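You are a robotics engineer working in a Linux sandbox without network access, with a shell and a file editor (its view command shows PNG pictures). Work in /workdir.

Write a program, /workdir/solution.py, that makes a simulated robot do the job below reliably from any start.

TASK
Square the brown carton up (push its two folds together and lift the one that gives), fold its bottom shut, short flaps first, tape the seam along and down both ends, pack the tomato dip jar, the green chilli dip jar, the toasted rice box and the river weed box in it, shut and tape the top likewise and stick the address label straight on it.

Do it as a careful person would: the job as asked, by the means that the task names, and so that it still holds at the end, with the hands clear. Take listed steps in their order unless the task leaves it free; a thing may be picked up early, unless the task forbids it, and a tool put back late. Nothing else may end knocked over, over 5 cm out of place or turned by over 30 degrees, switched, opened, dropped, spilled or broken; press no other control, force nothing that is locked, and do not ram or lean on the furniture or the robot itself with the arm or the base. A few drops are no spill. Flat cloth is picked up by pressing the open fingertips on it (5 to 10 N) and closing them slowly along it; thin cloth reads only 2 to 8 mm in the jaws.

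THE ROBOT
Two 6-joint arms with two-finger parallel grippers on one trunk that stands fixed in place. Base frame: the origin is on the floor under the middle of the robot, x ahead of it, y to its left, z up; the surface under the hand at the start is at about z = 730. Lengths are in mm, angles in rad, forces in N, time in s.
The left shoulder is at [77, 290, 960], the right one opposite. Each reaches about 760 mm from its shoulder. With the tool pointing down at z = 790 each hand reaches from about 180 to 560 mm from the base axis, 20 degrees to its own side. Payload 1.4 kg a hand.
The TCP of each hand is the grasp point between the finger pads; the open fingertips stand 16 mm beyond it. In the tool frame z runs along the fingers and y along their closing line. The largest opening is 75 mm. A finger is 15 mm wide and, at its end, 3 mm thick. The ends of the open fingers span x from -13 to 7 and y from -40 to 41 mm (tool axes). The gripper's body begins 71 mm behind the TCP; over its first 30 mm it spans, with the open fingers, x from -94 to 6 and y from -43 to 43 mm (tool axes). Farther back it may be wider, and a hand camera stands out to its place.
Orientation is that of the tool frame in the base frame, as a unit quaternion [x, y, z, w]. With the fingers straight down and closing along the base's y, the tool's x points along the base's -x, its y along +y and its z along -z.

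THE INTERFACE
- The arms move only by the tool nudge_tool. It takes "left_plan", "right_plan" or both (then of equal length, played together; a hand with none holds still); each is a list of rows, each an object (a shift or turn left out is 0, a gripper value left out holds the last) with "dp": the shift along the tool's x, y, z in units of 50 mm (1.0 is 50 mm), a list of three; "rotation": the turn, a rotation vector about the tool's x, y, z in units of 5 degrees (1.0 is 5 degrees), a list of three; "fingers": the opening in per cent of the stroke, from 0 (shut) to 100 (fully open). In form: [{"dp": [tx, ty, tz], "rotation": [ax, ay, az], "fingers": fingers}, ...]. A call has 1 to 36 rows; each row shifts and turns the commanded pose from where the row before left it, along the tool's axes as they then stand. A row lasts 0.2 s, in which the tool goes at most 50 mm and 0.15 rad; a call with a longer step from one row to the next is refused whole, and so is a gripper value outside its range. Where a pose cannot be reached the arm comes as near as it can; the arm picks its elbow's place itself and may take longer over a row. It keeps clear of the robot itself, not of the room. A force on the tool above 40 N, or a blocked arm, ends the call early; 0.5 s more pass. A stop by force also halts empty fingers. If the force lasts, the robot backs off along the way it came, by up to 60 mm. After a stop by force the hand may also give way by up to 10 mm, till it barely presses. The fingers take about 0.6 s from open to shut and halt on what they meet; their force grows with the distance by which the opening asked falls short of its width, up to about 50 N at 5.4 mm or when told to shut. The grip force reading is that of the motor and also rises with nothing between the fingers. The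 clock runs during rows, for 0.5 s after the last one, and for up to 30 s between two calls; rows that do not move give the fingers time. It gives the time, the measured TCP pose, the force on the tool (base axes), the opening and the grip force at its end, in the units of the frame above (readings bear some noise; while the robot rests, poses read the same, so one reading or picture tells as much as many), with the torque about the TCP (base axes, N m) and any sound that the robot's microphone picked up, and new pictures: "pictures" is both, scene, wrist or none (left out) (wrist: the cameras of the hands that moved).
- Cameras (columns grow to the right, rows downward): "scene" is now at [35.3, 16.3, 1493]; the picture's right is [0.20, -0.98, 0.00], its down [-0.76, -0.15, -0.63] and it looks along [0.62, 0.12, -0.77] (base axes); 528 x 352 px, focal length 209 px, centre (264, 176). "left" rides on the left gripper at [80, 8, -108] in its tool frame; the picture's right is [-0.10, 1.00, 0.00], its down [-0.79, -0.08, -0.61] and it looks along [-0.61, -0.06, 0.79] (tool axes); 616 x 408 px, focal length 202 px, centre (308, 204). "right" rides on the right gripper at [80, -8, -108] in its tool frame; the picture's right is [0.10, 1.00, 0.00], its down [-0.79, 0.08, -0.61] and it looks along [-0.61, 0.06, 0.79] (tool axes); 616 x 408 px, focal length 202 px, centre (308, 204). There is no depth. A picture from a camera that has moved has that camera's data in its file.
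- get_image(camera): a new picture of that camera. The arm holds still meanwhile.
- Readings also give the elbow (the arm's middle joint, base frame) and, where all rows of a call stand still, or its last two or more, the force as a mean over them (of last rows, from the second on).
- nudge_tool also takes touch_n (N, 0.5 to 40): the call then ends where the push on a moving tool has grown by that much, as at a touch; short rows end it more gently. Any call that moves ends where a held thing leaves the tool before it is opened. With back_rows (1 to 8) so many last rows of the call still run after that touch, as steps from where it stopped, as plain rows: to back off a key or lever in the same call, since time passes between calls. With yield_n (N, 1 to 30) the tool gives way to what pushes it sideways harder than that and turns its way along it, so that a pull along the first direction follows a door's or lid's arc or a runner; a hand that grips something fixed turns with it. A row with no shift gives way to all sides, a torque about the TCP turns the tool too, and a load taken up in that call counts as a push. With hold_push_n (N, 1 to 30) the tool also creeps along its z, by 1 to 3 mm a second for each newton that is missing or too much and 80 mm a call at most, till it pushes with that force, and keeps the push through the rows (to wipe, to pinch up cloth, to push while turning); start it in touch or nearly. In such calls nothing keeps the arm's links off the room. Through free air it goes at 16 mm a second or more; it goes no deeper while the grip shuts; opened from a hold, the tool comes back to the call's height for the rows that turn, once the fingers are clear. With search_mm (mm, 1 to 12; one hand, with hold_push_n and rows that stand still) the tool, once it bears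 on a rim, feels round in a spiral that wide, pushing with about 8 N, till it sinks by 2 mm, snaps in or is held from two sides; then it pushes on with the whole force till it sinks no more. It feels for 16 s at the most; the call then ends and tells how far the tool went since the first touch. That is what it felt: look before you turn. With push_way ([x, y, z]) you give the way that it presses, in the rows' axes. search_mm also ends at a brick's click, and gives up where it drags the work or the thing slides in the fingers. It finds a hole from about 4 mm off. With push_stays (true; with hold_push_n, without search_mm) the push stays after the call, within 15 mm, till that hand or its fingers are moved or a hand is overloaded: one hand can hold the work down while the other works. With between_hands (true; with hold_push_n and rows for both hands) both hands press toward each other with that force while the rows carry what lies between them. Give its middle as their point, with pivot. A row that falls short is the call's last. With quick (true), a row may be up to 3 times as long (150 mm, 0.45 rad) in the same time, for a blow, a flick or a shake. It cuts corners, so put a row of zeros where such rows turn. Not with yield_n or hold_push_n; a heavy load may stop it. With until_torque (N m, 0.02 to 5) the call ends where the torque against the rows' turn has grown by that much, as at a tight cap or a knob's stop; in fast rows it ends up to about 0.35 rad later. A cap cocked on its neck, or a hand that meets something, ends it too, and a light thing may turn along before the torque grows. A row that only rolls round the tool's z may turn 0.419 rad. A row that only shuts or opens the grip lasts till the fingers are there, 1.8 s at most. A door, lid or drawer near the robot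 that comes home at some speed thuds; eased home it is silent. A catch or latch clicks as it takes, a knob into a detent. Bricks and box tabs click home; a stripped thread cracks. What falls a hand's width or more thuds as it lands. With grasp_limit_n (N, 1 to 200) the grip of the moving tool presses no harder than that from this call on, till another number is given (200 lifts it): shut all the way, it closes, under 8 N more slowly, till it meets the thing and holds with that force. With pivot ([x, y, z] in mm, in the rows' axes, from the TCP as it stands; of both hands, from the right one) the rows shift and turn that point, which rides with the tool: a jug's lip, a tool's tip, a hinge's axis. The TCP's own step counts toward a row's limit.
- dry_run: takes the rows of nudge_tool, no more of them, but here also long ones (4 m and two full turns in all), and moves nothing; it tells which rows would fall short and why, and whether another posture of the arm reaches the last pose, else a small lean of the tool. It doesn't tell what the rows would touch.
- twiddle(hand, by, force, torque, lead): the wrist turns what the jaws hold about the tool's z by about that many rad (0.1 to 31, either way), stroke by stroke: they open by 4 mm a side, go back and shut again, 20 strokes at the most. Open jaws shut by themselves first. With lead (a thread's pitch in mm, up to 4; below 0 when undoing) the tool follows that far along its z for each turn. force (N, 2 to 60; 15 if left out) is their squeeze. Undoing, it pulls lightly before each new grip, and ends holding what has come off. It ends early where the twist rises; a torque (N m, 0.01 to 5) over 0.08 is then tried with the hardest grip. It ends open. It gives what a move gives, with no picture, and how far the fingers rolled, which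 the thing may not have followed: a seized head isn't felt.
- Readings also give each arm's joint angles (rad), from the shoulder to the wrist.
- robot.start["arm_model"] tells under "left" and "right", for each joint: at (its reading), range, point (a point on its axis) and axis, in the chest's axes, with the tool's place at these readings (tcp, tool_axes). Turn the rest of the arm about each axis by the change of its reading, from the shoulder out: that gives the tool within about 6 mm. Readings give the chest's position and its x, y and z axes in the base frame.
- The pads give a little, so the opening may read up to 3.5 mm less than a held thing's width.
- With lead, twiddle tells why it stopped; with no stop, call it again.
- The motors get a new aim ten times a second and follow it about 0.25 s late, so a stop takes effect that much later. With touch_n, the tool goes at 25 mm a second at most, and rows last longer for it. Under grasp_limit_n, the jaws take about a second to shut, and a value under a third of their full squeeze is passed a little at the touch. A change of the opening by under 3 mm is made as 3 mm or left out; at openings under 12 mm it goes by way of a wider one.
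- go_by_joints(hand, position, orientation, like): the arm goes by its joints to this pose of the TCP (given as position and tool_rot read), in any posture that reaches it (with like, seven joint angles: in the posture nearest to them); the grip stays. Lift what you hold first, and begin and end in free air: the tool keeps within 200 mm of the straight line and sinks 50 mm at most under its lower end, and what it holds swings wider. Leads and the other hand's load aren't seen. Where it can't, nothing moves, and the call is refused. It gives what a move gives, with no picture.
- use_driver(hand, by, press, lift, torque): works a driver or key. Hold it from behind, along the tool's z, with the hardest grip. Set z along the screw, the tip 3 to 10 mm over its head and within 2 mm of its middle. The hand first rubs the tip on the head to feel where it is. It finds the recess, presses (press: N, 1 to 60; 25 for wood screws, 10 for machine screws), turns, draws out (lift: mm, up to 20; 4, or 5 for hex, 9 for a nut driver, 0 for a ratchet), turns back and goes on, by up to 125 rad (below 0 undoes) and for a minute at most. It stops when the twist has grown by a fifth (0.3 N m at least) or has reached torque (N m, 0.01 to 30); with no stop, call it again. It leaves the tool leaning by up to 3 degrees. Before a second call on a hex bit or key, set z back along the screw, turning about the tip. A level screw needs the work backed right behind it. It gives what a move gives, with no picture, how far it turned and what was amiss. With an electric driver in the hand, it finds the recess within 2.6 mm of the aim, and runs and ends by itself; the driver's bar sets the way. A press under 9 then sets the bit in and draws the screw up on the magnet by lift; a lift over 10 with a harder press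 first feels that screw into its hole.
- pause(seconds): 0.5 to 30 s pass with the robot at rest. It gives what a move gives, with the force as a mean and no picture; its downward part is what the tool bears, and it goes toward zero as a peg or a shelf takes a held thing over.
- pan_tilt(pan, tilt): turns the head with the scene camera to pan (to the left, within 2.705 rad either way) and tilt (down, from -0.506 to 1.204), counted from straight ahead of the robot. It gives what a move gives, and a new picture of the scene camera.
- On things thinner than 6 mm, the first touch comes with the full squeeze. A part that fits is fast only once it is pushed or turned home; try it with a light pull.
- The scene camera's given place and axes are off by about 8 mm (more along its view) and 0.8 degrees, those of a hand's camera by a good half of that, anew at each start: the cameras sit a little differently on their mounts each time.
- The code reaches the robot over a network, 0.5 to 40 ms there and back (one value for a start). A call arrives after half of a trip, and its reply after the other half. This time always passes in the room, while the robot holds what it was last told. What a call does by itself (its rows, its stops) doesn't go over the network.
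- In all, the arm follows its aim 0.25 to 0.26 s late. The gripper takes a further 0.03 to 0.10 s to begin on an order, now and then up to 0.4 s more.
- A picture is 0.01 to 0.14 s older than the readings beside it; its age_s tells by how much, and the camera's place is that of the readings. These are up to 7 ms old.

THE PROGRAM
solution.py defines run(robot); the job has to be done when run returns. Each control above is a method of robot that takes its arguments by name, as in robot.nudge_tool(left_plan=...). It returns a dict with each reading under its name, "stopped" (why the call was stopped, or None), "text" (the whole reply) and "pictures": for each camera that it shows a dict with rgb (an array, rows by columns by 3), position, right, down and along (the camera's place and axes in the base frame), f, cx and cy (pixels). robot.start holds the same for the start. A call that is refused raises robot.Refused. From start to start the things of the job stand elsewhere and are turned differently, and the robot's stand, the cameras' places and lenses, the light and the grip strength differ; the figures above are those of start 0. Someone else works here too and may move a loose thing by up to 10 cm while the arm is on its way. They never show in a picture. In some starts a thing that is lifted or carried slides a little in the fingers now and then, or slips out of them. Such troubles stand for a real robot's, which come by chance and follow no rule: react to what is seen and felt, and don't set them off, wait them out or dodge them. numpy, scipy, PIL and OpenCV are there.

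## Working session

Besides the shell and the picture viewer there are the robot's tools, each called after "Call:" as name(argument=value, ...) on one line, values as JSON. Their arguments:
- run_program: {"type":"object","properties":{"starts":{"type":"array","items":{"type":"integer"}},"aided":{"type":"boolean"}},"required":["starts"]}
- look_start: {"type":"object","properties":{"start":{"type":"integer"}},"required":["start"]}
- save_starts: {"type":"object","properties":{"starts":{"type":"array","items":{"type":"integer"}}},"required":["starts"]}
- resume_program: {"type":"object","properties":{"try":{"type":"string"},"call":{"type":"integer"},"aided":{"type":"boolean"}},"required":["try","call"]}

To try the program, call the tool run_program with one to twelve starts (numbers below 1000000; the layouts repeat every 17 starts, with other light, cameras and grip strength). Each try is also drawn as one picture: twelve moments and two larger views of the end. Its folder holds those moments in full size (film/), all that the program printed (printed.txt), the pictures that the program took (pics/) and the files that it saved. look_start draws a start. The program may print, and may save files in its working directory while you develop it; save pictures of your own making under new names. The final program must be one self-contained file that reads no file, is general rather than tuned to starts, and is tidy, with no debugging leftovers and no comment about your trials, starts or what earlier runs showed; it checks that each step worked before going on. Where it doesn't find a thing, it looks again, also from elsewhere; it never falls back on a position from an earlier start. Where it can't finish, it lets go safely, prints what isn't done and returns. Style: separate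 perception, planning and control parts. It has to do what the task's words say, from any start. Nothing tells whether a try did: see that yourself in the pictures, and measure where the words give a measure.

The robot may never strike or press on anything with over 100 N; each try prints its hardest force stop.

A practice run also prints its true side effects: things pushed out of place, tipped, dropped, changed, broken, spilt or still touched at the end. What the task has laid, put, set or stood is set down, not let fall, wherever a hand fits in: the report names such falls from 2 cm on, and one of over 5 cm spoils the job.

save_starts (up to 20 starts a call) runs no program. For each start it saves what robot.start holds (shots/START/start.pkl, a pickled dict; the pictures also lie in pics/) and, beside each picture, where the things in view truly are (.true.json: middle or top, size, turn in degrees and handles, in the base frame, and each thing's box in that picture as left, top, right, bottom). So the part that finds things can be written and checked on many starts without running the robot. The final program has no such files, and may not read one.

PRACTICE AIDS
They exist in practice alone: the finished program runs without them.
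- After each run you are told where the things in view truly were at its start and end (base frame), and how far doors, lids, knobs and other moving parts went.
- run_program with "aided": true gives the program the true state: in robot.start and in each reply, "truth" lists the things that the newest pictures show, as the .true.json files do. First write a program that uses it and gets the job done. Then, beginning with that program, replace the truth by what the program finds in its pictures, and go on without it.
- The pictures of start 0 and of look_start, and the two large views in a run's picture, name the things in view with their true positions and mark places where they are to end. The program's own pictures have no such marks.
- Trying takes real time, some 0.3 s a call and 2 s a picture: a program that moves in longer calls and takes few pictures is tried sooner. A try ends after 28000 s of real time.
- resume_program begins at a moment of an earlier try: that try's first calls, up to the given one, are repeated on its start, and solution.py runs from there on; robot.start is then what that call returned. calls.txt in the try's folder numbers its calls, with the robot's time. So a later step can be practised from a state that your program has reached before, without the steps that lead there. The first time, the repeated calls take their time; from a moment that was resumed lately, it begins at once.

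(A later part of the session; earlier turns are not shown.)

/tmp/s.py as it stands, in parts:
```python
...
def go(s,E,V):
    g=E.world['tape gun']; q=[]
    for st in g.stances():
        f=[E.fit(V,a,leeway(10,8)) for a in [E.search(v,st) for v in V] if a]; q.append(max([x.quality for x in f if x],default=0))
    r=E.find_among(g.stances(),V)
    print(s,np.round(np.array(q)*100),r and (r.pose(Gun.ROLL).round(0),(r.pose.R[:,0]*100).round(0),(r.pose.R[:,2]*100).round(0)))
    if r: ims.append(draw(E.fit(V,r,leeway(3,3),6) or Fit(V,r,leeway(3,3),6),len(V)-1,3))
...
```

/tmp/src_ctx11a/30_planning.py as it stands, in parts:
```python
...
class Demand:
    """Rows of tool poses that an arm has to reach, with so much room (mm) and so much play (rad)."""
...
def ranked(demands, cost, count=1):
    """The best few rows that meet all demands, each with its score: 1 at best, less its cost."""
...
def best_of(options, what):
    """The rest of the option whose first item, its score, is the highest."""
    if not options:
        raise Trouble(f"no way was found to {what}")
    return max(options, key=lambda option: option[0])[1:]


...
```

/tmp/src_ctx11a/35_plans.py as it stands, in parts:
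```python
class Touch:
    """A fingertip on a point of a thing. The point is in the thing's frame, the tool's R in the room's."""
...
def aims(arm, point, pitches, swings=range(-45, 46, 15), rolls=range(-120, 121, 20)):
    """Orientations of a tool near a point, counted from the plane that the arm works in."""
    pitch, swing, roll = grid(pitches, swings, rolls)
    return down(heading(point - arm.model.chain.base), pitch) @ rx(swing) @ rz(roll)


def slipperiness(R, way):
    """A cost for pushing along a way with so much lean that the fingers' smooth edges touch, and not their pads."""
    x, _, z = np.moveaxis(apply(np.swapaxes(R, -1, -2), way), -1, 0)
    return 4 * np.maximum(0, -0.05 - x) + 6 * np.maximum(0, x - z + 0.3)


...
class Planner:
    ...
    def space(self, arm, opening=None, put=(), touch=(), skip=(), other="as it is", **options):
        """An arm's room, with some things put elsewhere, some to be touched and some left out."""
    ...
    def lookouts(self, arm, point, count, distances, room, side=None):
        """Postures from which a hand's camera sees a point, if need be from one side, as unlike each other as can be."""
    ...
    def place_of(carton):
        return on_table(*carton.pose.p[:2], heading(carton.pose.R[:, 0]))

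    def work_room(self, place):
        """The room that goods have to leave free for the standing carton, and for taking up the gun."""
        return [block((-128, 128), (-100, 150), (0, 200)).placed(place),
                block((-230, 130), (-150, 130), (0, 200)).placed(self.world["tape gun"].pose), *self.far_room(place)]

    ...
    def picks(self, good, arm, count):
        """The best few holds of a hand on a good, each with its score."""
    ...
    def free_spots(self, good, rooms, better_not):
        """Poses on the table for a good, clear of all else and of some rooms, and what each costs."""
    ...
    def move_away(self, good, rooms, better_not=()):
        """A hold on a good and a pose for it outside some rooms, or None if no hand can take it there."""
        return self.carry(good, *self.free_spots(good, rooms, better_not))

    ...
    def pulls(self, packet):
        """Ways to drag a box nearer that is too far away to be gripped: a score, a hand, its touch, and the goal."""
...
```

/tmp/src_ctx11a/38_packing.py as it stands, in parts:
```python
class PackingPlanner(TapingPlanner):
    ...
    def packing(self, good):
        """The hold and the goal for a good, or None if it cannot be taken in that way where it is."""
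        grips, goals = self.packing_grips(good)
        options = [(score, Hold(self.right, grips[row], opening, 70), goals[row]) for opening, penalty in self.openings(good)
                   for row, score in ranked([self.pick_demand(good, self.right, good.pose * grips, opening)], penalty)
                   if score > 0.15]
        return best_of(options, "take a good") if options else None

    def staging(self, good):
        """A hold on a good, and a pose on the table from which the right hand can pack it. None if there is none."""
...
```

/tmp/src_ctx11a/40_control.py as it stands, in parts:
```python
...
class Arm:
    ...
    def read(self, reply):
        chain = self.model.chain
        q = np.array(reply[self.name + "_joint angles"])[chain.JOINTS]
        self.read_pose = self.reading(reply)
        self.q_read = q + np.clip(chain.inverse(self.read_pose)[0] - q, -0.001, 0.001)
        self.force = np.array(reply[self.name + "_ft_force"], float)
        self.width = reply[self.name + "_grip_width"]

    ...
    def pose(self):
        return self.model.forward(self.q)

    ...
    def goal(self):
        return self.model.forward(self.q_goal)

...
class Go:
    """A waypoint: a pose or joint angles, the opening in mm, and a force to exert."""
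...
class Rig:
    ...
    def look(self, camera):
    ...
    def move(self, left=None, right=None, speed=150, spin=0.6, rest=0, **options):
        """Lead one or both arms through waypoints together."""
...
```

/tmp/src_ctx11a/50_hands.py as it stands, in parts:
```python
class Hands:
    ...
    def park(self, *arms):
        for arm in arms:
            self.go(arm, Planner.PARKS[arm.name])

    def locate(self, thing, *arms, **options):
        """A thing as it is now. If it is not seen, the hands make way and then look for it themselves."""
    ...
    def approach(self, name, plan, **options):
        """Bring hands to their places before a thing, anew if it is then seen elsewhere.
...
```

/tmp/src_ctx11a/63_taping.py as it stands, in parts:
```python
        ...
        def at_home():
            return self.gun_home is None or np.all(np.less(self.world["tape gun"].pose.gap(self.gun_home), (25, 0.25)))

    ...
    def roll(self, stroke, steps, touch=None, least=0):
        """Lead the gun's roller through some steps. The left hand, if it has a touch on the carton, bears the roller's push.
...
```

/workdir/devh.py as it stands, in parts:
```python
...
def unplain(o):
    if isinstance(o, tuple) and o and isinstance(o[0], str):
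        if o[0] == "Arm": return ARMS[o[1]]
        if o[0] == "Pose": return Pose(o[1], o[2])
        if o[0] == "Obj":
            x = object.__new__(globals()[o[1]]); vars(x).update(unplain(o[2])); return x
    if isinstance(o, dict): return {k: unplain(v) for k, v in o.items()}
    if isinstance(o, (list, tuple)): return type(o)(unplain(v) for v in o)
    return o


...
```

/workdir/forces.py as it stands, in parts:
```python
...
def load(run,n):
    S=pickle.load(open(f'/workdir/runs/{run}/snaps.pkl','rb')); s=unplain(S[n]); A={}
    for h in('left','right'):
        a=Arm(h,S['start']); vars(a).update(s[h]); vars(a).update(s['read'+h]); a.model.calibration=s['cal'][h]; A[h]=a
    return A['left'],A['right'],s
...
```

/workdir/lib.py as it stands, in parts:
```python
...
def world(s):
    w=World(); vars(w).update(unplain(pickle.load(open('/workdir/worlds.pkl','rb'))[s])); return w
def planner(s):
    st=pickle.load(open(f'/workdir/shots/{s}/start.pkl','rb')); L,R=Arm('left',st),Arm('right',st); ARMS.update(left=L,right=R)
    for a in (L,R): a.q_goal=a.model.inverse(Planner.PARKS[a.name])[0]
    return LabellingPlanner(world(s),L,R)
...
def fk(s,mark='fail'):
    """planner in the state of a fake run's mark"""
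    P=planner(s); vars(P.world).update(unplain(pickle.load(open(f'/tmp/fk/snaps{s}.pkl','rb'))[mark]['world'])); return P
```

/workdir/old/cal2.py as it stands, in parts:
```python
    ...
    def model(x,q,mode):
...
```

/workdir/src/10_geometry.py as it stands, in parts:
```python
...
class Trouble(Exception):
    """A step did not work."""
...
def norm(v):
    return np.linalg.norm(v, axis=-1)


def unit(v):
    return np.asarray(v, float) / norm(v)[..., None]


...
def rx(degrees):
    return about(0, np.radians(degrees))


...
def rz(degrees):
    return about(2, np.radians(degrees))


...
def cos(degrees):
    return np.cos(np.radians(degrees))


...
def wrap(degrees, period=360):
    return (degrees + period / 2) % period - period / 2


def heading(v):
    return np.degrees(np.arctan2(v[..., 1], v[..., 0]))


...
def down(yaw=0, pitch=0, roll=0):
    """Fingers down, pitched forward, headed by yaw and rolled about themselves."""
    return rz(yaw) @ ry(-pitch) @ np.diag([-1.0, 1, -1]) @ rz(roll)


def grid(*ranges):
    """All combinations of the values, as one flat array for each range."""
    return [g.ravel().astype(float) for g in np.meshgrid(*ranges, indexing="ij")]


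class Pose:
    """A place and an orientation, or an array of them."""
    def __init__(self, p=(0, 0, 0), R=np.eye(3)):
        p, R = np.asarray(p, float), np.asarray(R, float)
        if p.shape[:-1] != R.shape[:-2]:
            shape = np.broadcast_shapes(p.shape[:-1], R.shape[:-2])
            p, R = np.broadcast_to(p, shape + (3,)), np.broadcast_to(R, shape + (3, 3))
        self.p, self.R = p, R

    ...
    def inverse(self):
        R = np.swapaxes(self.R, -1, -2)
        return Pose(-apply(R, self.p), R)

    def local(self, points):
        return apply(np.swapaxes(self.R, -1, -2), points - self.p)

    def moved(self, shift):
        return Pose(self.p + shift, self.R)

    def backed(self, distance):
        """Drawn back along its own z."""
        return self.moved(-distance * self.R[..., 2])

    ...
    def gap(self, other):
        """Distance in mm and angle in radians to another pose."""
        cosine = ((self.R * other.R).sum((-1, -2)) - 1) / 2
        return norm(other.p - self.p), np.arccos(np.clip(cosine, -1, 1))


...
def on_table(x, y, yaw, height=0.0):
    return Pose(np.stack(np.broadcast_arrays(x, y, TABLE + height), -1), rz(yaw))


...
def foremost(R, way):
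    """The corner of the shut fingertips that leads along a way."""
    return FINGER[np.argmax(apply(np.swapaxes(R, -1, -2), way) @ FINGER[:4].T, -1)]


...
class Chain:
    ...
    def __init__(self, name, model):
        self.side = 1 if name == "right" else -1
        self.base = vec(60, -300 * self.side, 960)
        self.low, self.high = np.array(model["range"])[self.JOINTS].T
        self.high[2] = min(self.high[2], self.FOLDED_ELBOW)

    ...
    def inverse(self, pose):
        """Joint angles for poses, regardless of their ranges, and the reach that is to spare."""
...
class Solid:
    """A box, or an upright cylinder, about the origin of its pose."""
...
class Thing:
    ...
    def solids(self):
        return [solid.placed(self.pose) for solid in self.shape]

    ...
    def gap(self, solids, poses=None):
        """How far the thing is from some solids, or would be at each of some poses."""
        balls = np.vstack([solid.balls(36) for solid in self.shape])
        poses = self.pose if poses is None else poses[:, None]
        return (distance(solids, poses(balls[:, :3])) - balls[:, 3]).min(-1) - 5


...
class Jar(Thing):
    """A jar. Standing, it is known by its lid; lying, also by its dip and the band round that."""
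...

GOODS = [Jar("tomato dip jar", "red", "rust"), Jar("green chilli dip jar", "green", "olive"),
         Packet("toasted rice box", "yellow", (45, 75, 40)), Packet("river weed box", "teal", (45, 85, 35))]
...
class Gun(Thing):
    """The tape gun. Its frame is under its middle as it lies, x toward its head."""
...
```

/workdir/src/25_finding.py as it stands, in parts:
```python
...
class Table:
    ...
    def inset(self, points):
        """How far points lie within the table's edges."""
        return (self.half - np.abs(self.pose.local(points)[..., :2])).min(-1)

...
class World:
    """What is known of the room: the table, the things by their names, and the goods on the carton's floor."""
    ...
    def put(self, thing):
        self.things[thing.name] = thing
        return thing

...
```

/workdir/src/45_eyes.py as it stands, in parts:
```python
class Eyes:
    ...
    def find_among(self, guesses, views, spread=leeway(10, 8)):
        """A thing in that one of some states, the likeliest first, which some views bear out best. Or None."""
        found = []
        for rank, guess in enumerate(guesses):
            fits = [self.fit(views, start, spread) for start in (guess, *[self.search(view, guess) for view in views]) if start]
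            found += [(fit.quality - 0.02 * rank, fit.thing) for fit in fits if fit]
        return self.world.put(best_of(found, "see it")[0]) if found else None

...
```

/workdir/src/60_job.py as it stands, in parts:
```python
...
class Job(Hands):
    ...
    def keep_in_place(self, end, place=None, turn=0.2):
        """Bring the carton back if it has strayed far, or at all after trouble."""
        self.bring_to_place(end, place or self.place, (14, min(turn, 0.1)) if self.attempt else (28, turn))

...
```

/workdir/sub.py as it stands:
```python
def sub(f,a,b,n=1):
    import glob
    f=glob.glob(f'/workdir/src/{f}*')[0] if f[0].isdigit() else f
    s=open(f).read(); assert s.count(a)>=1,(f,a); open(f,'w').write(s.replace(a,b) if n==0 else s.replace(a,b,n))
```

```bash
cd /workdir && rm -rf /tmp/src_ctx12 && cp -r src /tmp/src_ctx12 && cat > /tmp/e.py <<'EOF'
from sub import sub
sub('10','''        super().__init__(name, [Solid(Pose((0, 0, 33)), (52, 52, 66), True)], [lid], [self.LID], turns=[0])
        self.dip = dip

    def upright(self):
        return Jar(self.name, self.paints[0], self.dip).at(super().upright().pose)

    def stances(self):
        lying = self.at(self.upright().pose * Pose(27 * Z, rx(93)))
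        lying.marks, lying.paints, lying.turns = [self.LID, self.BODY], [self.paints[0], self.dip, "cream"], range(0, 360, 15)
        return [self.upright(), lying]
''','''        super().__init__(name, [Solid(Pose((0, 0, 33)), (52, 52, 66), True)], [lid], [self.LID], turns=[0])
        self.looks = {False: (self.marks, self.paints, self.turns),
                      True: ([self.LID, self.BODY], [lid, dip, "cream"], range(0, 360, 15))}

    def at(self, pose):
        jar = super().at(pose)
        jar.marks, jar.paints, jar.turns = self.looks[jar.fallen]
        return jar

    def stances(self):
        return [self.upright(), self.at(self.upright().pose * self.LYING)]
''')
sub('10','''Solid(Pose((0, 0, 23)), (49, 49, 42), True)
''','''Solid(Pose((0, 0, 23)), (49, 49, 42), True)
    LYING = Pose(27 * Z, rx(93))
''')
sub('35','''        if isinstance(good, Jar):
            yaw, pitch''','''        if good.fallen:
            yaw, pitch, along, lean = grid((90, 270), (-90, -62, -55, -45, 45, 55, 62, 90), (0,), (0,))
        elif isinstance(good, Jar):
            yaw, pitch''')
sub('35','''                          range(-90, 91, 30))
        spots = Pose(table.pose(np.column_stack([x, y, 0 * x])), rz(turn) @ good.pose.R)
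''','''                          range(-180, 180, 20) if good.fallen else range(-90, 91, 30))
        spots = Pose(table.pose(np.column_stack([x, y, 0 * x])), rz(turn) @ good.upright().pose.R) * stance
''')
sub('35','''    def free_spots(self, good, rooms, better_not):
        """Poses on the table for a good, clear of all else and of some rooms, and what each costs."""''','''    def free_spots(self, good, rooms, better_not, stance=Pose()):
        """Poses on the table for a good, clear of all else and of some rooms, and what each costs."""''')
sub('35','''    def carry(self, good, spots, costs):
''','''    def lay_handier(self, jar, rooms):
        """A hold on a lying jar, and a way to lay it in which a hand can stand it up: across that arm's reach."""
        spots, costs = self.free_spots(jar, rooms, (), Jar.LYING)
        reach = [(spots.p - arm.model.chain.base) * (1, 1, 0) for arm in (self.left, self.right)]
        awkward = np.min([np.abs((unit(way) * spots.R[..., 2]).sum(1)) + np.abs(norm(way) - 430) / 150 for way in reach], 0)
        return self.carry(jar, spots, costs + 2 * awkward)

    def carry(self, good, spots, costs):
''')
sub('60','''        if isinstance(good, Jar) or not self.plan.pulls(good):
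            return False
''','''        if isinstance(good, Jar) or not self.plan.pulls(good):
            return good.fallen and self.carry(good, self.plan.lay_handier, rooms)
''')
sub('50','''        if not seen:
            raise Trouble(f"the {thing.name} was not found")
        return seen
''','''        if not seen:
            raise Trouble(f"the {self.miss(thing).name} was not found")
        return seen

    def miss(self, thing):
        """Note that a thing may have fallen over, if it is of a kind that can."""
        if len(thing.stances()) > 1:
            self.lost.add(thing.name)
        return thing

    def look_round(self, thing):
        """A thing that may have fallen, however it has come to rest. The nearer hand keeps well off as it looks for it."""
        views, idle = [], [arm for arm in (self.left, self.right) if not arm.busy]
        arm = min(idle, key=lambda arm: norm(thing.pose.p - arm.model.chain.base))
        for q in self.plan.lookouts(arm, thing.pose.p, 2, (260, 420), 110):
            self.go(arm, q)
            views.append(self.rig.look(arm.name))
        self.park(arm)
        return self.eyes.find_among(thing.stances(), [*views, self.rig.look("scene")]) or self.locate(thing.upright())
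''')
sub('50','World(), {}, []','World(), {}, set()')
sub('50','''raise Trouble(f"the grip missed the {thing.name}")''','''raise Trouble(f"the grip missed the {self.miss(thing).name}")''')
sub('50','''            under = arm.pose * hold.pose.inverse()
            self.lost.append(self.world.put(thing.at(on_table(*under.p[:2], heading(under.R[:, 0])))))
''','''            self.world.put(thing.at(arm.pose * hold.pose.inverse()).upright())
            self.lost.add(thing.name)
''')
sub('70','''            self.locate(self.world[self.lost.pop().name])''','''            self.look_round(self.world[self.lost.pop()])''')
sub('37','''    def beside_gun(self''','''    def toppling(self, gun):
        """A hand, its touch high on the gun that stands on its roll, and the shifts by which it lays that flat."""
        way, options = -gun.pose.R[:, 2], []
        point = gun.pose.local(gun.pose(Gun.ROLL) - 27 * way + 38 * Z)
        shifts = [-30 * way, 0 * way, 25 * way + 12 * Z, 62 * way + 14 * Z]
        for arm in (self.left, self.right):
            R = aims(arm, gun.pose(point), range(0, 81, 10))
            touch = Touch(point, R, foremost(R, way))
            poses = [touch.pose(gun.pose, shift) for shift in shifts]
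            demands = [Demand(self.space(arm, 0, touch=[gun], other=None), poses[:2], 15),
                       Demand(self.space(arm, 0, skip=[gun.name], other=None), poses[2:])]
            options += [(score, arm, Touch(point, R[row], touch.tip[row]), shifts)
                        for row, score in ranked(demands, slipperiness(R, way))]
        return best_of(options, "lay the tape gun flat")

    def beside_gun(self''')
sub('63','''    def tape(self, end):
''','''    def topple_gun(self):
        """Lay the gun flat again if a fall has left it standing on its roll."""
        def plan(gun):
            arm, touch, shifts = chosen = self.plan.toppling(gun)
            return chosen, lambda gun: {arm: Go(touch.pose(gun.pose, shifts[0]), 0)}

        if self.world["tape gun"].fallen:
            gun, (arm, touch, shifts) = self.approach("tape gun", plan)
            self.move(arm, [touch.pose(gun.pose, shift) for shift in shifts[1:]], speed=40)
            self.move(arm, arm.goal.moved(50 * Z))
            if self.look_round(self.world.put(gun.at(gun.pose.moved(shifts[-1])).upright())).fallen:
                raise Trouble("the tape gun does not lie flat")

    def tape(self, end):
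''')
sub('63','''        plan, right = self.plan, self.right
        self.keep_in_place(end, plan''','''        plan, right = self.plan, self.right
        self.topple_gun()
        self.keep_in_place(end, plan''')
sub('63','''        if at_home():
            return
        touch, goal''','''        self.topple_gun()
        if at_home():
            return
        touch, goal''')
EOF
python /tmp/e.py; cat lib.py | head -80; cat mk.sh; cat fuzz.py | head -90
```

```text
import glob,pickle,sys,time,json,warnings
warnings.filterwarnings('ignore')
exec(''.join(open(f).read() for f in sorted(glob.glob('/workdir/src/*.py')))+open('/workdir/devh.py').read())
def views(run):
    out=[]
    f=open(glob.glob(f'/workdir/runs/{run}*/views.pkl')[0],'rb'); ds=[]
    while f.peek(1):
        d=pickle.load(f); ds+=d if isinstance(d,list) else [d]
    for d in ds:
        v=object.__new__(View); v.screens=[]; vars(v).update(unplain(d)); v.cache={}; out.append(v)
    return out
def job(run,mark):
    """a Job in the state of a run's mark, without a robot"""
    global RESUME
    RESUME=(glob.glob(f'/workdir/runs/{run}*')[0].split('/')[-1],mark)
    class R: start=None
    return DevJob(R())
def rect(v,F,xr,yr,z=0,sc=3,g=20):
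    """picture of view v on plane z of frame F; x right, y up"""
    xs=np.arange(xr[0],xr[1],1/sc); ys=np.arange(yr[1],yr[0],-1/sc)
    P=np.stack([*np.meshgrid(xs,ys),np.full((len(ys),len(xs)),z)],-1)
    uv=(v.project(F(P))[0]-.5).astype(np.float32)
    im=cv2.remap(np.ascontiguousarray(v.rgb[...,::-1]),uv[...,0],uv[...,1],cv2.INTER_CUBIC)
    if not g: return im
    ov=im.copy()
    for x in range(int(np.ceil(xr[0]/g))*g,int(xr[1]),g):
        u=int((x-xr[0])*sc); cv2.line(ov,(u,0),(u,im.shape[0]),(0,255,255),1); cv2.putText(im,str(x),(u+1,10),0,.35,(255,0,0))
    for y in range(int(np.ceil(yr[0]/g))*g,int(yr[1]),g):
        u=int((yr[1]-y)*sc); cv2.line(ov,(0,u),(im.shape[1],u),(0,255,255),1); cv2.putText(im,str(y),(0,u-1),0,.35,(255,0,0))
    return cv2.addWeighted(ov,.25,im,.75,0)
def draw(f,i=0,sc=2,pad=15):
    s=f.sightings[i]; im=cv2.resize(s.view.rgb[...,::-1],None,fx=sc,fy=sc,interpolation=cv2.INTER_CUBIC)
    for p,g,fo,t in zip(s.pixels,s.good,s.found,s.pixels+s.shifts[:,None]*s.normals):
        cv2.circle(im,tuple(((p*sc-.5)*4).astype(int).tolist()),4,(0,255,255) if g else (0,0,255) if fo else (255,0,0),-1,cv2.LINE_AA,2)
    if not len(s.pixels): return im
    lo=np.maximum(s.pixels.min(0)-pad,0)*sc; hi=(s.pixels.max(0)+pad)*sc
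    return im[int(lo[1]):int(hi[1]),int(lo[0]):int(hi[0])]
def sheet(ims,cols,w,h,out='/workdir/pics/a.png'):
    o=[]
    for im in ims:
        k=min(w/im.shape[1],h/im.shape[0]); im=cv2.resize(np.ascontiguousarray(im),None,fx=k,fy=k,interpolation=cv2.INTER_AREA if k<1 else cv2.INTER_CUBIC)[:h,:w]; c=np.zeros((h,w,3),np.uint8); c[:im.shape[0],:im.shape[1]]=im; o.append(c)
    o+=[o[0]*0]*(-len(o)%cols); cv2.imwrite(out,np.vstack([np.hstack(o[i:i+cols]) for i in range(0,len(o),cols)]))
def world(s):
    w=World(); vars(w).update(unplain(pickle.load(open('/workdir/worlds.pkl','rb'))[s])); return w
def planner(s):
    st=pickle.load(open(f'/workdir/shots/{s}/start.pkl','rb')); L,R=Arm('left',st),Arm('right',st); ARMS.update(left=L,right=R)
    for a in (L,R): a.q_goal=a.model.inverse(Planner.PARKS[a.name])[0]
    return LabellingPlanner(world(s),L,R)
def topmap(w,extra=(),title='',k=.3,pts=()):
    def px(p): return np.stack([(380-p[...,1])*k,(860-p[...,0])*k],-1).astype(np.int32)
    im=np.full((int(760*k),int(1060*k),3),255,np.uint8)
    def poly(P,col,t=1): cv2.polylines(im,[cv2.convexHull(px(P))],True,col,t,cv2.LINE_AA)
    cv2.fillConvexPoly(im,cv2.convexHull(px(w.table.pose(np.c_[Solid.CORNERS[:,:2]*w.table.half,np.zeros(8)]))),(215,240,215))
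    f,sp=w.table.leaflet; cv2.line(im,*[tuple(px(f((0,y,0))).tolist()) for y in(-sp/2,sp/2)],(0,0,0),2)
    for so in extra: poly(so.vertices(),(230,170,170))
    for n,t in w.things.items():
        if n in('table','surroundings'): continue
        col=(0,0,255) if 'tomato' in n else (0,160,0) if 'chilli' in n else (0,190,220) if 'rice' in n else (160,160,0) if 'weed' in n else (30,90,160) if n=='carton' else (100,100,100)
        for so in t.solids(): poly(so.vertices(),col,2 if t.name in [g.name for g in GOODS] else 1)
    for p in pts: cv2.circle(im,tuple(px(p).tolist()),1,(255,0,255),-1)
    for y in(300,-300): cv2.circle(im,tuple(px(vec(110,y)).tolist()),4,(0,0,0),-1)
    cv2.putText(im,str(title),(5,18),0,.6,(0,0,0),2); cv2.rectangle(im,(0,0),(im.shape[1]-1,im.shape[0]-1),(0,0,0)); return im
def fk(s,mark='fail'):
    """planner in the state of a fake run's mark"""
    P=planner(s); vars(P.world).update(unplain(pickle.load(open(f'/tmp/fk/snaps{s}.pkl','rb'))[mark]['world'])); return P
cat src/*.py devh.py x.py > solution.py && python fake.py "$@"
"""fuzz.py first last [p]: the kinematic stand-in with random worlds, calibrations, drifts and moves; logs in /tmp/fz"""
import pickle,os,numpy as np,sys,io,contextlib,time,glob
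a0,a1=int(sys.argv[1]),int(sys.argv[2]); HARD=float(sys.argv[3]) if len(sys.argv)>3 else 1
D=f'/tmp/fz/w{os.getpid()}'; os.makedirs(D,exist_ok=True)
txt=''.join(open(f).read() for f in sorted(glob.glob('/workdir/src/*.py')))+open('/workdir/devh.py').read(); open(D+'/s.py','w').write(txt); os.chdir(D)
src=compile(txt,D+'/s.py','exec')
if not os.path.exists('/tmp/fz/pool.pkl'):
    cals,worlds=[],list(pickle.load(open('/workdir/worlds.pkl','rb')).items())
    for r in sorted(glob.glob('/workdir/runs/1[12][0-9]_start*/snaps.pkl')):
        s=pickle.load(open(r,'rb')).get('survey')
        if s and r>'/workdir/runs/119': cals.append(s['cal'])
        if s and r>'/workdir/runs/123': worlds.append((int(r.split('start')[1].split('/')[0])%17,s['world']))
    pickle.dump((cals,worlds),open('/tmp/fz/pool.pkl','wb'))
cals,worlds=pickle.load(open('/tmp/fz/pool.pkl','rb'))
fake=open('/workdir/fake.py').read(); Fsrc=fake[fake.index('    class F:'):fake.index('    def find(')]
def one(seed):
    rnd=np.random.default_rng(seed); S,W=worlds[seed%len(worlds)]; cal=cals[rnd.integers(len(cals))]
    g={}; exec(src,g); Pose,Rot,rz,log=g['Pose'],g['Rotation'],g['rz'],g['log']; g['START']=S
    ns=dict(g=g,S=S,Pose=Pose,Rot=Rot,pickle=pickle,np=np,sys=sys); exec('if 1:\n'+Fsrc,ns); F=ns['F']
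    st=dict(noise=np.zeros(4),moves=int(rnd.random()<.5*HARD),low=[])
    def shifted(t,d): return t.at(Pose(t.pose.p+d[:3],rz(d[3])@t.pose.R))
    def find(self,thing,*a,**k):
        w=self.world; C=isinstance(thing,g['Carton'])
        if C:
            n=rnd.normal(size=4)*(2,2,1.5,.6); thing=shifted(thing,n-st['noise']*(1,1,st.get('z')==round(thing.pose.p[2],3),1)); st['noise']=n; st['z']=round(thing.pose.p[2],3)
            if not a or rnd.random()<.3:
                if rnd.random()<.3 and not any(x.busy for x in g['ARMS'].values()): thing=shifted(thing,HARD*rnd.normal(size=4)*(5,5,0,1.5))
        elif thing.name!='address label' and not w['carton'].contains(thing): thing=shifted(thing,rnd.normal(size=4)*(2,2,0,2))
        if st['moves'] and thing.name!='address label' and a and rnd.random()<.06 and not any(x.busy for x in g['ARMS'].values()) and (C or not w['carton'].contains(thing)) and sys._getframe(3).f_code.co_name=='approach':
            for _ in range(30):
                d=rnd.normal(size=2); t=shifted(thing,np.r_[d/np.linalg.norm(d)*rnd.uniform(30,100),0,0]); b=t.balls(Pose())
                if (g['distance'](w.solids('table',t.name),b[:,:3])-b[:,3]).min()>3 and w.table.inset(b[:,:3]).min()>(-30 if C else 5):
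                    log('MOVED',t.name,t.pose.p-thing.pose.p); thing=t; st['moves']-=1; break
        return w.put(thing)
    def survey(j):
        vars(j.world).update(g['unplain'](W))
        for h,a in j.rig.arms.items(): a.model.calibration=cal[h].copy(); a.q_goal=a.model.true_joints(a.q_command)
        j.park(j.left,j.right); j.place=j.plan.work_place()
    play=g['Rig'].play
    def checked(self,steps,o):
        for a,rows in steps.items():
            q=np.array([r[0] for r in rows]); m=a.model.inverse(a.model.forward(q))[1]
            if m.min()<0.0 and np.ptp(q,axis=0).max()>.01:
                names=[f.name for f in __import__('traceback').extract_stack()]; names=[n for n in names[names.index('logged')+1:] if n not in('play','checked','move','move_all','bear')] if 'logged' in names else ['?']
                log('TIGHT',a.name,round(m.min(),2),*names); st['low'].append(f'{a.name[0]}:{"/".join(names[-2:])}:{m.min():.2f}')
        return play(self,steps,o)
    g['Rig'].play=checked
    E=g['Eyes']; E.find=find; E.check_grip=lambda *a:True; E.taped_share=lambda *a:1; E.fit=lambda self,v,t,*a:type('F',(),dict(thing=t)); g['Job'].survey=survey; E.refresh=lambda *a:0; E.find_among=lambda self,G,*a:self.world.put(G[0]); g['TRIES']=4; g['FAKE']=True
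    o=io.StringIO(); t=time.time()
    with contextlib.redirect_stdout(o): g['run'](F())
    L=open('log.txt').read().split('\n'); os.replace('log.txt',f'/tmp/fz/log{seed}.txt'); os.replace('snaps.pkl',f'/tmp/fz/snaps{seed}.pkl')
    low={}
    for x in st['low']: k,v=x.rsplit(':',1); low[k]=min(low.get(k,0),float(v))
    print(seed,f'L{S} {time.time()-t:.0f}s','OK' if any('undone []' in l for l in L) else 'FAIL',*[l[l.index('MOVED'):][:40] for l in L if 'MOVED' in l],*dict.fromkeys(l[l.index('!!'):].replace('Trouble','')[:170] for l in L if '!!' in l),*[f'{k}{v}' for k,v in low.items() if v<-.02],flush=True)
for s in range(a0,a1): one(s)
```

```bash
cd /workdir && cat > /tmp/s.py <<'EOF'
from lib import *
rnd=np.random.default_rng(1)
for s in (0,1,3,4,5,6,7,8):
    P=fk(s,'up2'); w=P.world; jar=w['tomato dip jar']
    for k in range(5):
        for _ in range(200):
            p=on_table(rnd.uniform(230,560),rnd.uniform(-480,100),rnd.uniform(-180,180))
            j=jar.at(p).stances()[1]
            if j.gap(w.solids('table',jar.name))>8 and w.table.inset(p.p)>50: break
        w.put(j); t=time.time(); out=[]
        for it in range(3):
            j=w[jar.name]
            if P.packing(j): out.append('PACK'); break
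            c=P.staging(j); tag='stage'
            if not c: c=j.fallen and P.lay_handier(j,P.work_room(P.place_of(w['carton']))); tag='lay'
            if not c: out.append('NONE'); break
            h,g=c; out.append(f"{tag} {h.arm.name[0]} z{(100*h.pose.R[:,2]).round(0)} xz{h.pose.R[2,0]:.1f} ->{g.p[:2].round(0)}"); w.put(j.at(g))
        ax=j0=jar.at(p).stances()[1].pose.R[:,2]
        print(s,p.p[:2].round(0),f'lid {wrap(heading(ax)-heading(p.p-P.right.model.chain.base)):.0f}',f'{time.time()-t:.0f}s',*out,flush=True)
EOF
python - < /tmp/s.py
```

```text
Traceback (most recent call last):
  File "<stdin>", line 4, in <module>
  File "/workdir/lib.py", line 65, in fk
    P=planner(s); vars(P.world).update(unplain(pickle.load(open(f'/tmp/fk/snaps{s}.pkl','rb'))[mark]['world'])); return P
                                               ~~~~~~~~~~~~~~~~~~~~~~~~~~~~~~~~~~~~~~~~~~~~~~~^^^^^^
KeyError: 'up2'
```

```bash
cd /workdir && cp x.py /tmp/x_drop.py && ls -la /tmp/fk/snaps*.pkl | head -30; nproc; cat mkall.sh; sed -i "s/P=fk(s,'up2'); w=P.world/P=planner(s); vars(P.world).update(unplain(pickle.load(open(f'\/tmp\/fz\/snaps{s+3}.pkl','rb'))['up2']['world'])); w=P.world/" /tmp/s.py && python - < /tmp/s.py
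```

```text
-rw-r--r-- 1 agent agent 2084096 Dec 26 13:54 /tmp/fk/snaps0.pkl
-rw-r--r-- 1 agent agent 2268104 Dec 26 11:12 /tmp/fk/snaps1.pkl
-rw-r--r-- 1 agent agent 2268203 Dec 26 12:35 /tmp/fk/snaps10.pkl
-rw-r--r-- 1 agent agent 2269155 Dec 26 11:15 /tmp/fk/snaps11.pkl
-rw-r--r-- 1 agent agent 2268114 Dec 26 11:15 /tmp/fk/snaps12.pkl
-rw-r--r-- 1 agent agent 2268027 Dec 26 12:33 /tmp/fk/snaps13.pkl
-rw-r--r-- 1 agent agent 2268111 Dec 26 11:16 /tmp/fk/snaps14.pkl
-rw-r--r-- 1 agent agent 2268216 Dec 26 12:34 /tmp/fk/snaps15.pkl
-rw-r--r-- 1 agent agent 2270565 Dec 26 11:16 /tmp/fk/snaps16.pkl
-rw-r--r-- 1 agent agent 2269610 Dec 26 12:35 /tmp/fk/snaps2.pkl
-rw-r--r-- 1 agent agent 2269161 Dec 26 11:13 /tmp/fk/snaps3.pkl
-rw-r--r-- 1 agent agent 2270659 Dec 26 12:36 /tmp/fk/snaps4.pkl
-rw-r--r-- 1 agent agent 2268117 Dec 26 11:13 /tmp/fk/snaps5.pkl
-rw-r--r-- 1 agent agent 2265972 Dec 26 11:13 /tmp/fk/snaps6.pkl
-rw-r--r-- 1 agent agent 2269507 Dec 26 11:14 /tmp/fk/snaps7.pkl
-rw-r--r-- 1 agent agent 2268024 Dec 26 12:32 /tmp/fk/snaps8.pkl
-rw-r--r-- 1 agent agent 2268277 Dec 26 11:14 /tmp/fk/snaps9.pkl
2
export OMP_NUM_THREADS=1 OPENBLAS_NUM_THREADS=1
cat src/*.py devh.py x.py > solution.py
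(python fake.py 0 2 4 6 8 10 12 14 16 > /tmp/f1.txt 2>&1 &  python fake.py 1 3 5 7 9 11 13 15 > /tmp/f2.txt 2>&1; wait)
sort -n /tmp/f1.txt /tmp/f2.txt | cut -c1-150Traceback (most recent call last):
  File "<stdin>", line 8, in <module>
  File "<string>", line 464, in at
AttributeError: 'Jar' object has no attribute 'looks'
```

```bash
cd /workdir && python - <<'EOF'
s=open('devh.py').read()
s=s.replace('''vars(x).update(unplain(o[2])); return x
''','''vars(x).update(unplain(o[2]))
            return next(g for g in GOODS if g.name == x.name).at(x.pose) if o[1] == "Jar" else x
''')
open('devh.py','w').write(s)
EOF
python - < /tmp/s.py
```

```text
0 [ 380. -402.] lid -107 9s stage r z[ -0. -82. -57.] xz0.8 ->[ 357. -396.] PACK
0 [ 426. -329.] lid 37 10s NONE
0 [503.  34.] lid -69 10s NONE
0 [551. -31.] lid -14 9s NONE
0 [ 391. -357.] lid 147 31s lay r z[  -0. -100.   -0.] xz1.0 ->[447.  84.] lay r z[  -0. -100.   -0.] xz1.0 ->[447.  84.] lay r z[  -0. -100.   -0.] xz1.0 ->[447.  84.]
1 [ 560. -328.] lid 39 8s NONE
1 [ 418. -388.] lid 87 9s NONE
1 [ 428. -329.] lid -170 16s lay r z[  -0. -100.   -0.] xz1.0 ->[420.  78.] stage r z[ -0. -88. -47.] xz0.9 ->[420.   3.] PACK
1 [443.  69.] lid 172 10s stage r z[ -0. -71. -71.] xz0.7 ->[390.  48.] PACK
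1 [ 479. -442.] lid 169 9s stage r z[ -0. -82. -57.] xz0.8 ->[ 450. -447.] PACK
3 [ 435. -335.] lid -121 12s stage r z[ -0. -71. -71.] xz0.7 ->[ 435. -480.] PACK
3 [ 476. -406.] lid 35 11s NONE
3 [ 402. -202.] lid -91 11s stage r z[ -0. -88. -47.] xz-0.9 ->[ 462. -330.] PACK
3 [498.  56.] lid -70 12s NONE
3 [ 439. -259.] lid -33 12s NONE
4 [ 371. -409.] lid 97 33s lay r z[  -0. -100.   -0.] xz1.0 ->[ 492. -310.] stage r z[ -0. -82. -57.] xz0.8 ->[ 477. -325.] PACK
4 [542.  -9.] lid 51 17s NONE
4 [ 433. -335.] lid 132 16s stage r z[ -0. -82. -57.] xz0.8 ->[ 432. -339.] PACK
4 [ 443. -318.] lid -11 34s lay r z[  -0. -100.   -0.] xz-1.0 ->[ 462. -310.] stage r z[ -0. -88. -47.] xz0.9 ->[ 372. -294.] PACK
4 [ 362. -276.] lid 76 17s NONE
5 [470.  23.] lid 70 37s lay l z[ -0. -88. -47.] xz0.9 ->[422.  48.] lay l z[ -0. -88. -47.] xz0.9 ->[422.  48.] lay l z[ -0. -88. -47.] xz0.9 ->[422.  48.]
5 [ 464. -301.] lid -85 12s stage r z[ -0. -88. -47.] xz0.9 ->[ 381. -252.] PACK
5 [ 480. -299.] lid -140 13s stage r z[ -0. -82. -57.] xz0.8 ->[ 457. -311.] PACK
5 [413.  57.] lid 45 38s lay l z[  -0. -100.   -0.] xz1.0 ->[422.  63.] lay l z[  -0. -100.   -0.] xz1.0 ->[422.  63.] lay l z[  -0. -100.   -0.] xz1.0 ->[422.  63.]
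5 [466.  79.] lid -38 15s NONE
6 [523.  45.] lid 19 20s NONE
6 [537.  27.] lid 104 57s lay l z[  -0. -100.   -0.] xz1.0 ->[468.  98.] lay l z[  -0. -100.   -0.] xz1.0 ->[468.  98.] lay l z[  -0. -100.   -0.] xz1.0 ->[468.  98.]
6 [ 352. -290.] lid -14 19s NONE
6 [539.  43.] lid -48 18s NONE
6 [ 440. -273.] lid 163 17s NONE
7 [ 349. -165.] lid -162 23s NONE
Still running in the background as job /tmp/bash_jobs.1000/662f0feeff54 (pid 24888).
```

```bash
cd /workdir && kill -- -$(cat /tmp/bash_jobs.1000/662f0feeff54/pid); cat > /tmp/e.py <<'EOF'
from sub import sub
sub('35','''            yaw, pitch, along, lean = grid((90, 270), (-90, -62, -55, -45, 45, 55, 62, 90), (0,), (0,))
        elif isinstance''','''            yaw, pitch = grid((68, 90, 112, 248, 270, 292), (-125, -90, -60, -45, 45, 60, 90, 125))
            return Pose(np.tile((height - 7) * Z, (len(yaw), 1)), down(yaw, pitch)).backed(5), np.abs(cos(yaw)) / 2
        if isinstance''')
sub('35','''        x, y, turn = grid(np.arange(34 - table.half[0], 120, 15), np.arange(table.half[1] - 34, -table.half[1], -15),
                          range(-180, 180, 20) if good.fallen else range(-90, 91, 30))
''','''        step, turns = (35, range(-180, 180, 24)) if good.fallen else (15, range(-90, 91, 30))
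        x, y, turn = grid(np.arange(34 - table.half[0], 120, step), np.arange(table.half[1] - 34, -table.half[1], -step), turns)
''')
sub('35','''        """A hold on a lying jar, and a way to lay it in which a hand can stand it up: across that arm's reach."""
        spots, costs = self.free_spots(jar, rooms, (), Jar.LYING)
        reach = [(spots.p - arm.model.chain.base) * (1, 1, 0) for arm in (self.left, self.right)]
        awkward = np.min([np.abs((unit(way) * spots.R[..., 2]).sum(1)) + np.abs(norm(way) - 430) / 150 for way in reach], 0)
        return self.carry(jar, spots, costs + 2 * awkward)
''','''        """A hold on a lying jar, and a way to lay it from which it is easier to stand up: near, free, and its lid to the arm."""
        spots, costs = self.free_spots(jar, rooms, (), Jar.LYING)
        reach = [(spots.p - arm.model.chain.base) * (1, 1, 0) for arm in (self.left, self.right)]
        costs += np.min([(unit(way) * spots.R[..., 2]).sum(1) + np.abs(norm(way) - 400) / 80 for way in reach], 0)
        costs += np.maximum(0, 80 - jar.gap(self.world.solids("table", jar.name), spots)) / 50
        return self.carry(jar, spots, costs)
''')
sub('35','self.picks(good, arm, 5):','self.picks(good, arm, 16 if good.fallen else 5):')
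sub('60','''        if isinstance(good, Jar) or not self.plan.pulls(good):
            return good.fallen and self.carry(good, self.plan.lay_handier, rooms)
''','''        if good.fallen:
            return any(self.carry(good, choice, rooms) for choice in (self.plan.move_away, self.plan.lay_handier))
        if isinstance(good, Jar) or not self.plan.pulls(good):
            return False
''')
EOF
python /tmp/e.py; cat > /tmp/s.py <<'EOF'
from lib import *
K=int(sys.argv[1]); rnd=np.random.default_rng(K)
for s in (0,1,3,4,5,6,7,8)[K::2]:
    P=planner(s); vars(P.world).update(unplain(pickle.load(open(f'/tmp/fz/snaps{s+3}.pkl','rb'))['up2']['world'])); w=P.world; jar=w['tomato dip jar']
    for k in range(5):
        for _ in range(200):
            p=on_table(rnd.uniform(230,560),rnd.uniform(-480,100),rnd.uniform(-110,110)+90)
            j=jar.at(p).stances()[1]
            if j.gap(w.solids('table',jar.name))>25 and w.table.inset(p.p)>50: break
        w.put(j); t=time.time(); out=[]; rooms=P.work_room(P.place_of(w['carton']))
        for it in range(4):
            j=w[jar.name]
            if not j.fallen: out.append('UP'); break
            c=P.move_away(j,rooms); tag='away'
            if not c: c=P.lay_handier(j,rooms); tag='lay'
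            if not c: out.append('NONE'); break
            h,g=c; out.append(f"{tag} {h.arm.name[0]} z{(100*h.pose.R[:,2]).round(0)} ->{g.p[:2].round(0)} {wrap(heading(g.R[:,2])-heading(g.p-h.arm.model.chain.base)):.0f}"); w.put(j.at(g))
        ax=jar.at(p).stances()[1].pose.R[:,2]
        print(s,p.p[:2].round(0),f'lid {wrap(heading(ax)-heading(p.p-P.right.model.chain.base)):.0f}',f'{time.time()-t:.0f}s',*out,flush=True)
EOF
export OMP_NUM_THREADS=1 OPENBLAS_NUM_THREADS=1; (timeout 100 python - 0 < /tmp/s.py > /tmp/o0.txt 2>&1 & timeout 100 python - 1 < /tmp/s.py > /tmp/o1.txt 2>&1; wait); cat /tmp/o0.txt /tmp/o1.txt
```

```text
0 [ 364. -365.] lid -78 1s lay r z[  -0. -100.   -0.] ->[ 412. -281.] -177 lay r z[  -0. -100.   -0.] ->[ 412. -281.] -165 away r z[-32. -80. -50.] ->[ 377. -281.] -3 UP
0 [536.  81.] lid -145 0s NONE
0 [558. -27.] lid -32 0s NONE
0 [ 527. -282.] lid -60 0s NONE
0 [ 402. -233.] lid -112 0s away r z[ -0. -71. -71.] ->[ 377. -246.] -10 UP
3 [ 404. -349.] lid 69 1s lay r z[ -0. -82.  57.] ->[ 424. -410.] 114 away r z[-26. -66. -71.] ->[ 423. -375.] 12 UP
3 [ 430. -369.] lid -74 1s lay r z[  -0. -100.   -0.] ->[ 457. -340.] -162 away r z[-32. -80. -50.] ->[ 457. -340.] 6 UP
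3 [ 425. -283.] lid -46 1s lay r z[  -0. -100.   -0.] ->[ 457. -340.] -122 away r z[ -0. -71. -71.] ->[ 457. -340.] 6 UP
3 [ 445. -336.] lid 101 0s lay r z[ -0. -82.  57.] ->[ 423. -375.] 119 away r z[ -0. -87. -50.] ->[ 423. -375.] 12 UP
3 [ 477. -385.] lid 53 1s lay r z[ -0. -82.  57.] ->[ 424. -410.] 95 lay r z[  -0. -100.   -0.] ->[ 458. -375.] 172 away r z[ 32. -80. -50.] ->[ 457. -340.] 6 UP
5 [ 387. -405.] lid -12 1s lay r z[  -0. -100.   -0.] ->[ 388. -412.] 121 away r z[ -0. -87. -50.] ->[ 388. -377.] 13 UP
5 [514.  36.] lid -34 1s lay l z[ -0. -82.  57.] ->[451. 114.] -56 lay l z[ -0. -82.  57.] ->[451. 114.] -68 lay l z[ -0. -82.  57.] ->[451. 114.] -56 lay l z[ -0. -82.  57.] ->[451. 114.] -68
5 [ 509. -293.] lid -77 0s lay r z[  -0. -100.   -0.] ->[ 457. -341.] -154 away r z[-26. -66. -71.] ->[ 422. -342.] 7 UP
5 [557.  53.] lid -82 1s lay l z[ -0. -82.  57.] ->[451. 114.] -57 lay l z[ -0. -82.  57.] ->[451. 114.] -69 lay l z[ -0. -82.  57.] ->[451. 114.] -57 lay l z[ -0. -82.  57.] ->[451. 114.] -69
5 [ 425. -360.] lid 34 1s lay r z[  -0. -100.   -0.] ->[ 422. -342.] -125 away r z[ -0. -71. -71.] ->[ 422. -342.] 7 UP
7 [ 347. -473.] lid 126 0s away r z[ -0. -87. -50.] ->[ 419. -311.] 2 UP
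7 [ 309. -323.] lid -22 1s lay r z[  -0. -100.   -0.] ->[ 385. -276.] -116 away r z[ -0. -87. -50.] ->[ 420. -276.] -4 UP
7 [ 540. -276.] lid -18 0s NONE
7 [ 353. -357.] lid -9 1s lay r z[ -0. -82.  57.] ->[ 384. -346.] 96 lay r z[  -0. -100.   -0.] ->[ 419. -311.] -162 away r z[-32. -80. -50.] ->[ 419. -311.] 2 UP
7 [ 435. -368.] lid 52 1s lay r z[ -0. -82.  57.] ->[ 384. -346.] 85 lay r z[ -0. -82.  57.] ->[ 419. -346.] 121 away l z[-26. -66. -71.] ->[389.   4.] 42 UP
1 [ 543. -299.] lid -17 0s NONE
1 [ 490. -369.] lid 76 1s lay r z[ -0. -82.  57.] ->[ 390. -387.] 93 lay r z[  -0. -100.   -0.] ->[ 460. -352.] 170 away r z[ -0. -87. -50.] ->[ 425. -317.] 3 UP
1 [ 418. -388.] lid 113 0s away r z[-26. -66. -71.] ->[ 425. -317.] 3 UP
1 [ 467. -320.] lid -78 0s lay r z[  -0. -100.   -0.] ->[ 460. -352.] 179 away r z[-32. -80. -50.] ->[ 425. -317.] 3 UP
1 [ 428. -329.] lid -47 0s lay r z[  -0. -100.   -0.] ->[ 425. -317.] -109 away r z[ -0. -87. -50.] ->[ 460. -317.] 2 UP
4 [ 357. -468.] lid -62 1s lay r z[  -0. -100.   -0.] ->[ 432. -364.] -118 away r z[ -0. -71. -71.] ->[ 432. -364.] 10 UP
4 [ 522. -296.] lid -106 0s away r z[ -0. -71. -71.] ->[ 327. -259.] -9 UP
4 [ 435. -335.] lid -17 1s lay r z[  -0. -100.   -0.] ->[ 432. -364.] -120 away r z[ -0. -71. -71.] ->[ 432. -364.] 10 UP
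4 [ 351. -446.] lid 57 1s lay r z[  -0. -100.   -0.] ->[ 432. -329.] -121 away r z[ -0. -87. -50.] ->[ 432. -364.] 10 UP
4 [ 476. -406.] lid 82 1s lay r z[ -0. -82.  57.] ->[ 432. -399.] 94 lay r z[ -0. -82.  57.] ->[ 432. -399.] 106 away r z[-32. -80. -50.] ->[ 432. -364.] 10 UP
6 [ 504. -377.] lid 38 1s lay r z[ -0. -82.  57.] ->[ 396. -406.] 81 lay r z[ -0. -82.  57.] ->[ 396. -406.] 117 away r z[ -0. -87. -50.] ->[ 397. -371.] 12 UP
6 [ 371. -409.] lid 122 0s away r z[ -0. -71. -71.] ->[ 361. -406.] 19 UP
6 [ 433. -335.] lid -83 0s away r z[ -0. -87. -50.] ->[ 467. -337.] 5 UP
6 [ 362. -276.] lid 100 0s away l z[-26. -66. -71.] ->[333. 120.] 33 UP
6 [ 352. -290.] lid 46 1s lay r z[ -0. -82.  57.] ->[ 397. -371.] 96 lay r z[  -0. -100.   -0.] ->[ 432. -372.] 179 lay r z[  -0. -100.   -0.] ->[ 432. -372.] -169 lay r z[  -0. -100.   -0.] ->[ 432. -372.] 179
8 [539.  43.] lid 12 0s NONE
8 [ 440. -273.] lid -67 1s lay r z[  -0. -100.   -0.] ->[ 401. -327.] -118 away r z[ -0. -71. -71.] ->[ 401. -327.] 5 UP
8 [516.  51.] lid -9 0s lay l z[ -0. -82.  57.] ->[443. 197.] -88 away r z[ -0. -87. -50.] ->[ 332. -292.] -2 UP
8 [ 359. -192.] lid -90 0s away r z[ -0. -87. -50.] ->[ 437. -293.] -1 UP
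8 [514.  55.] lid 58 1s lay l z[  -0. -100.   -0.] ->[443. 162.] 176 away r z[-26. -66. -71.] ->[ 368. -222.] -14 UP
```

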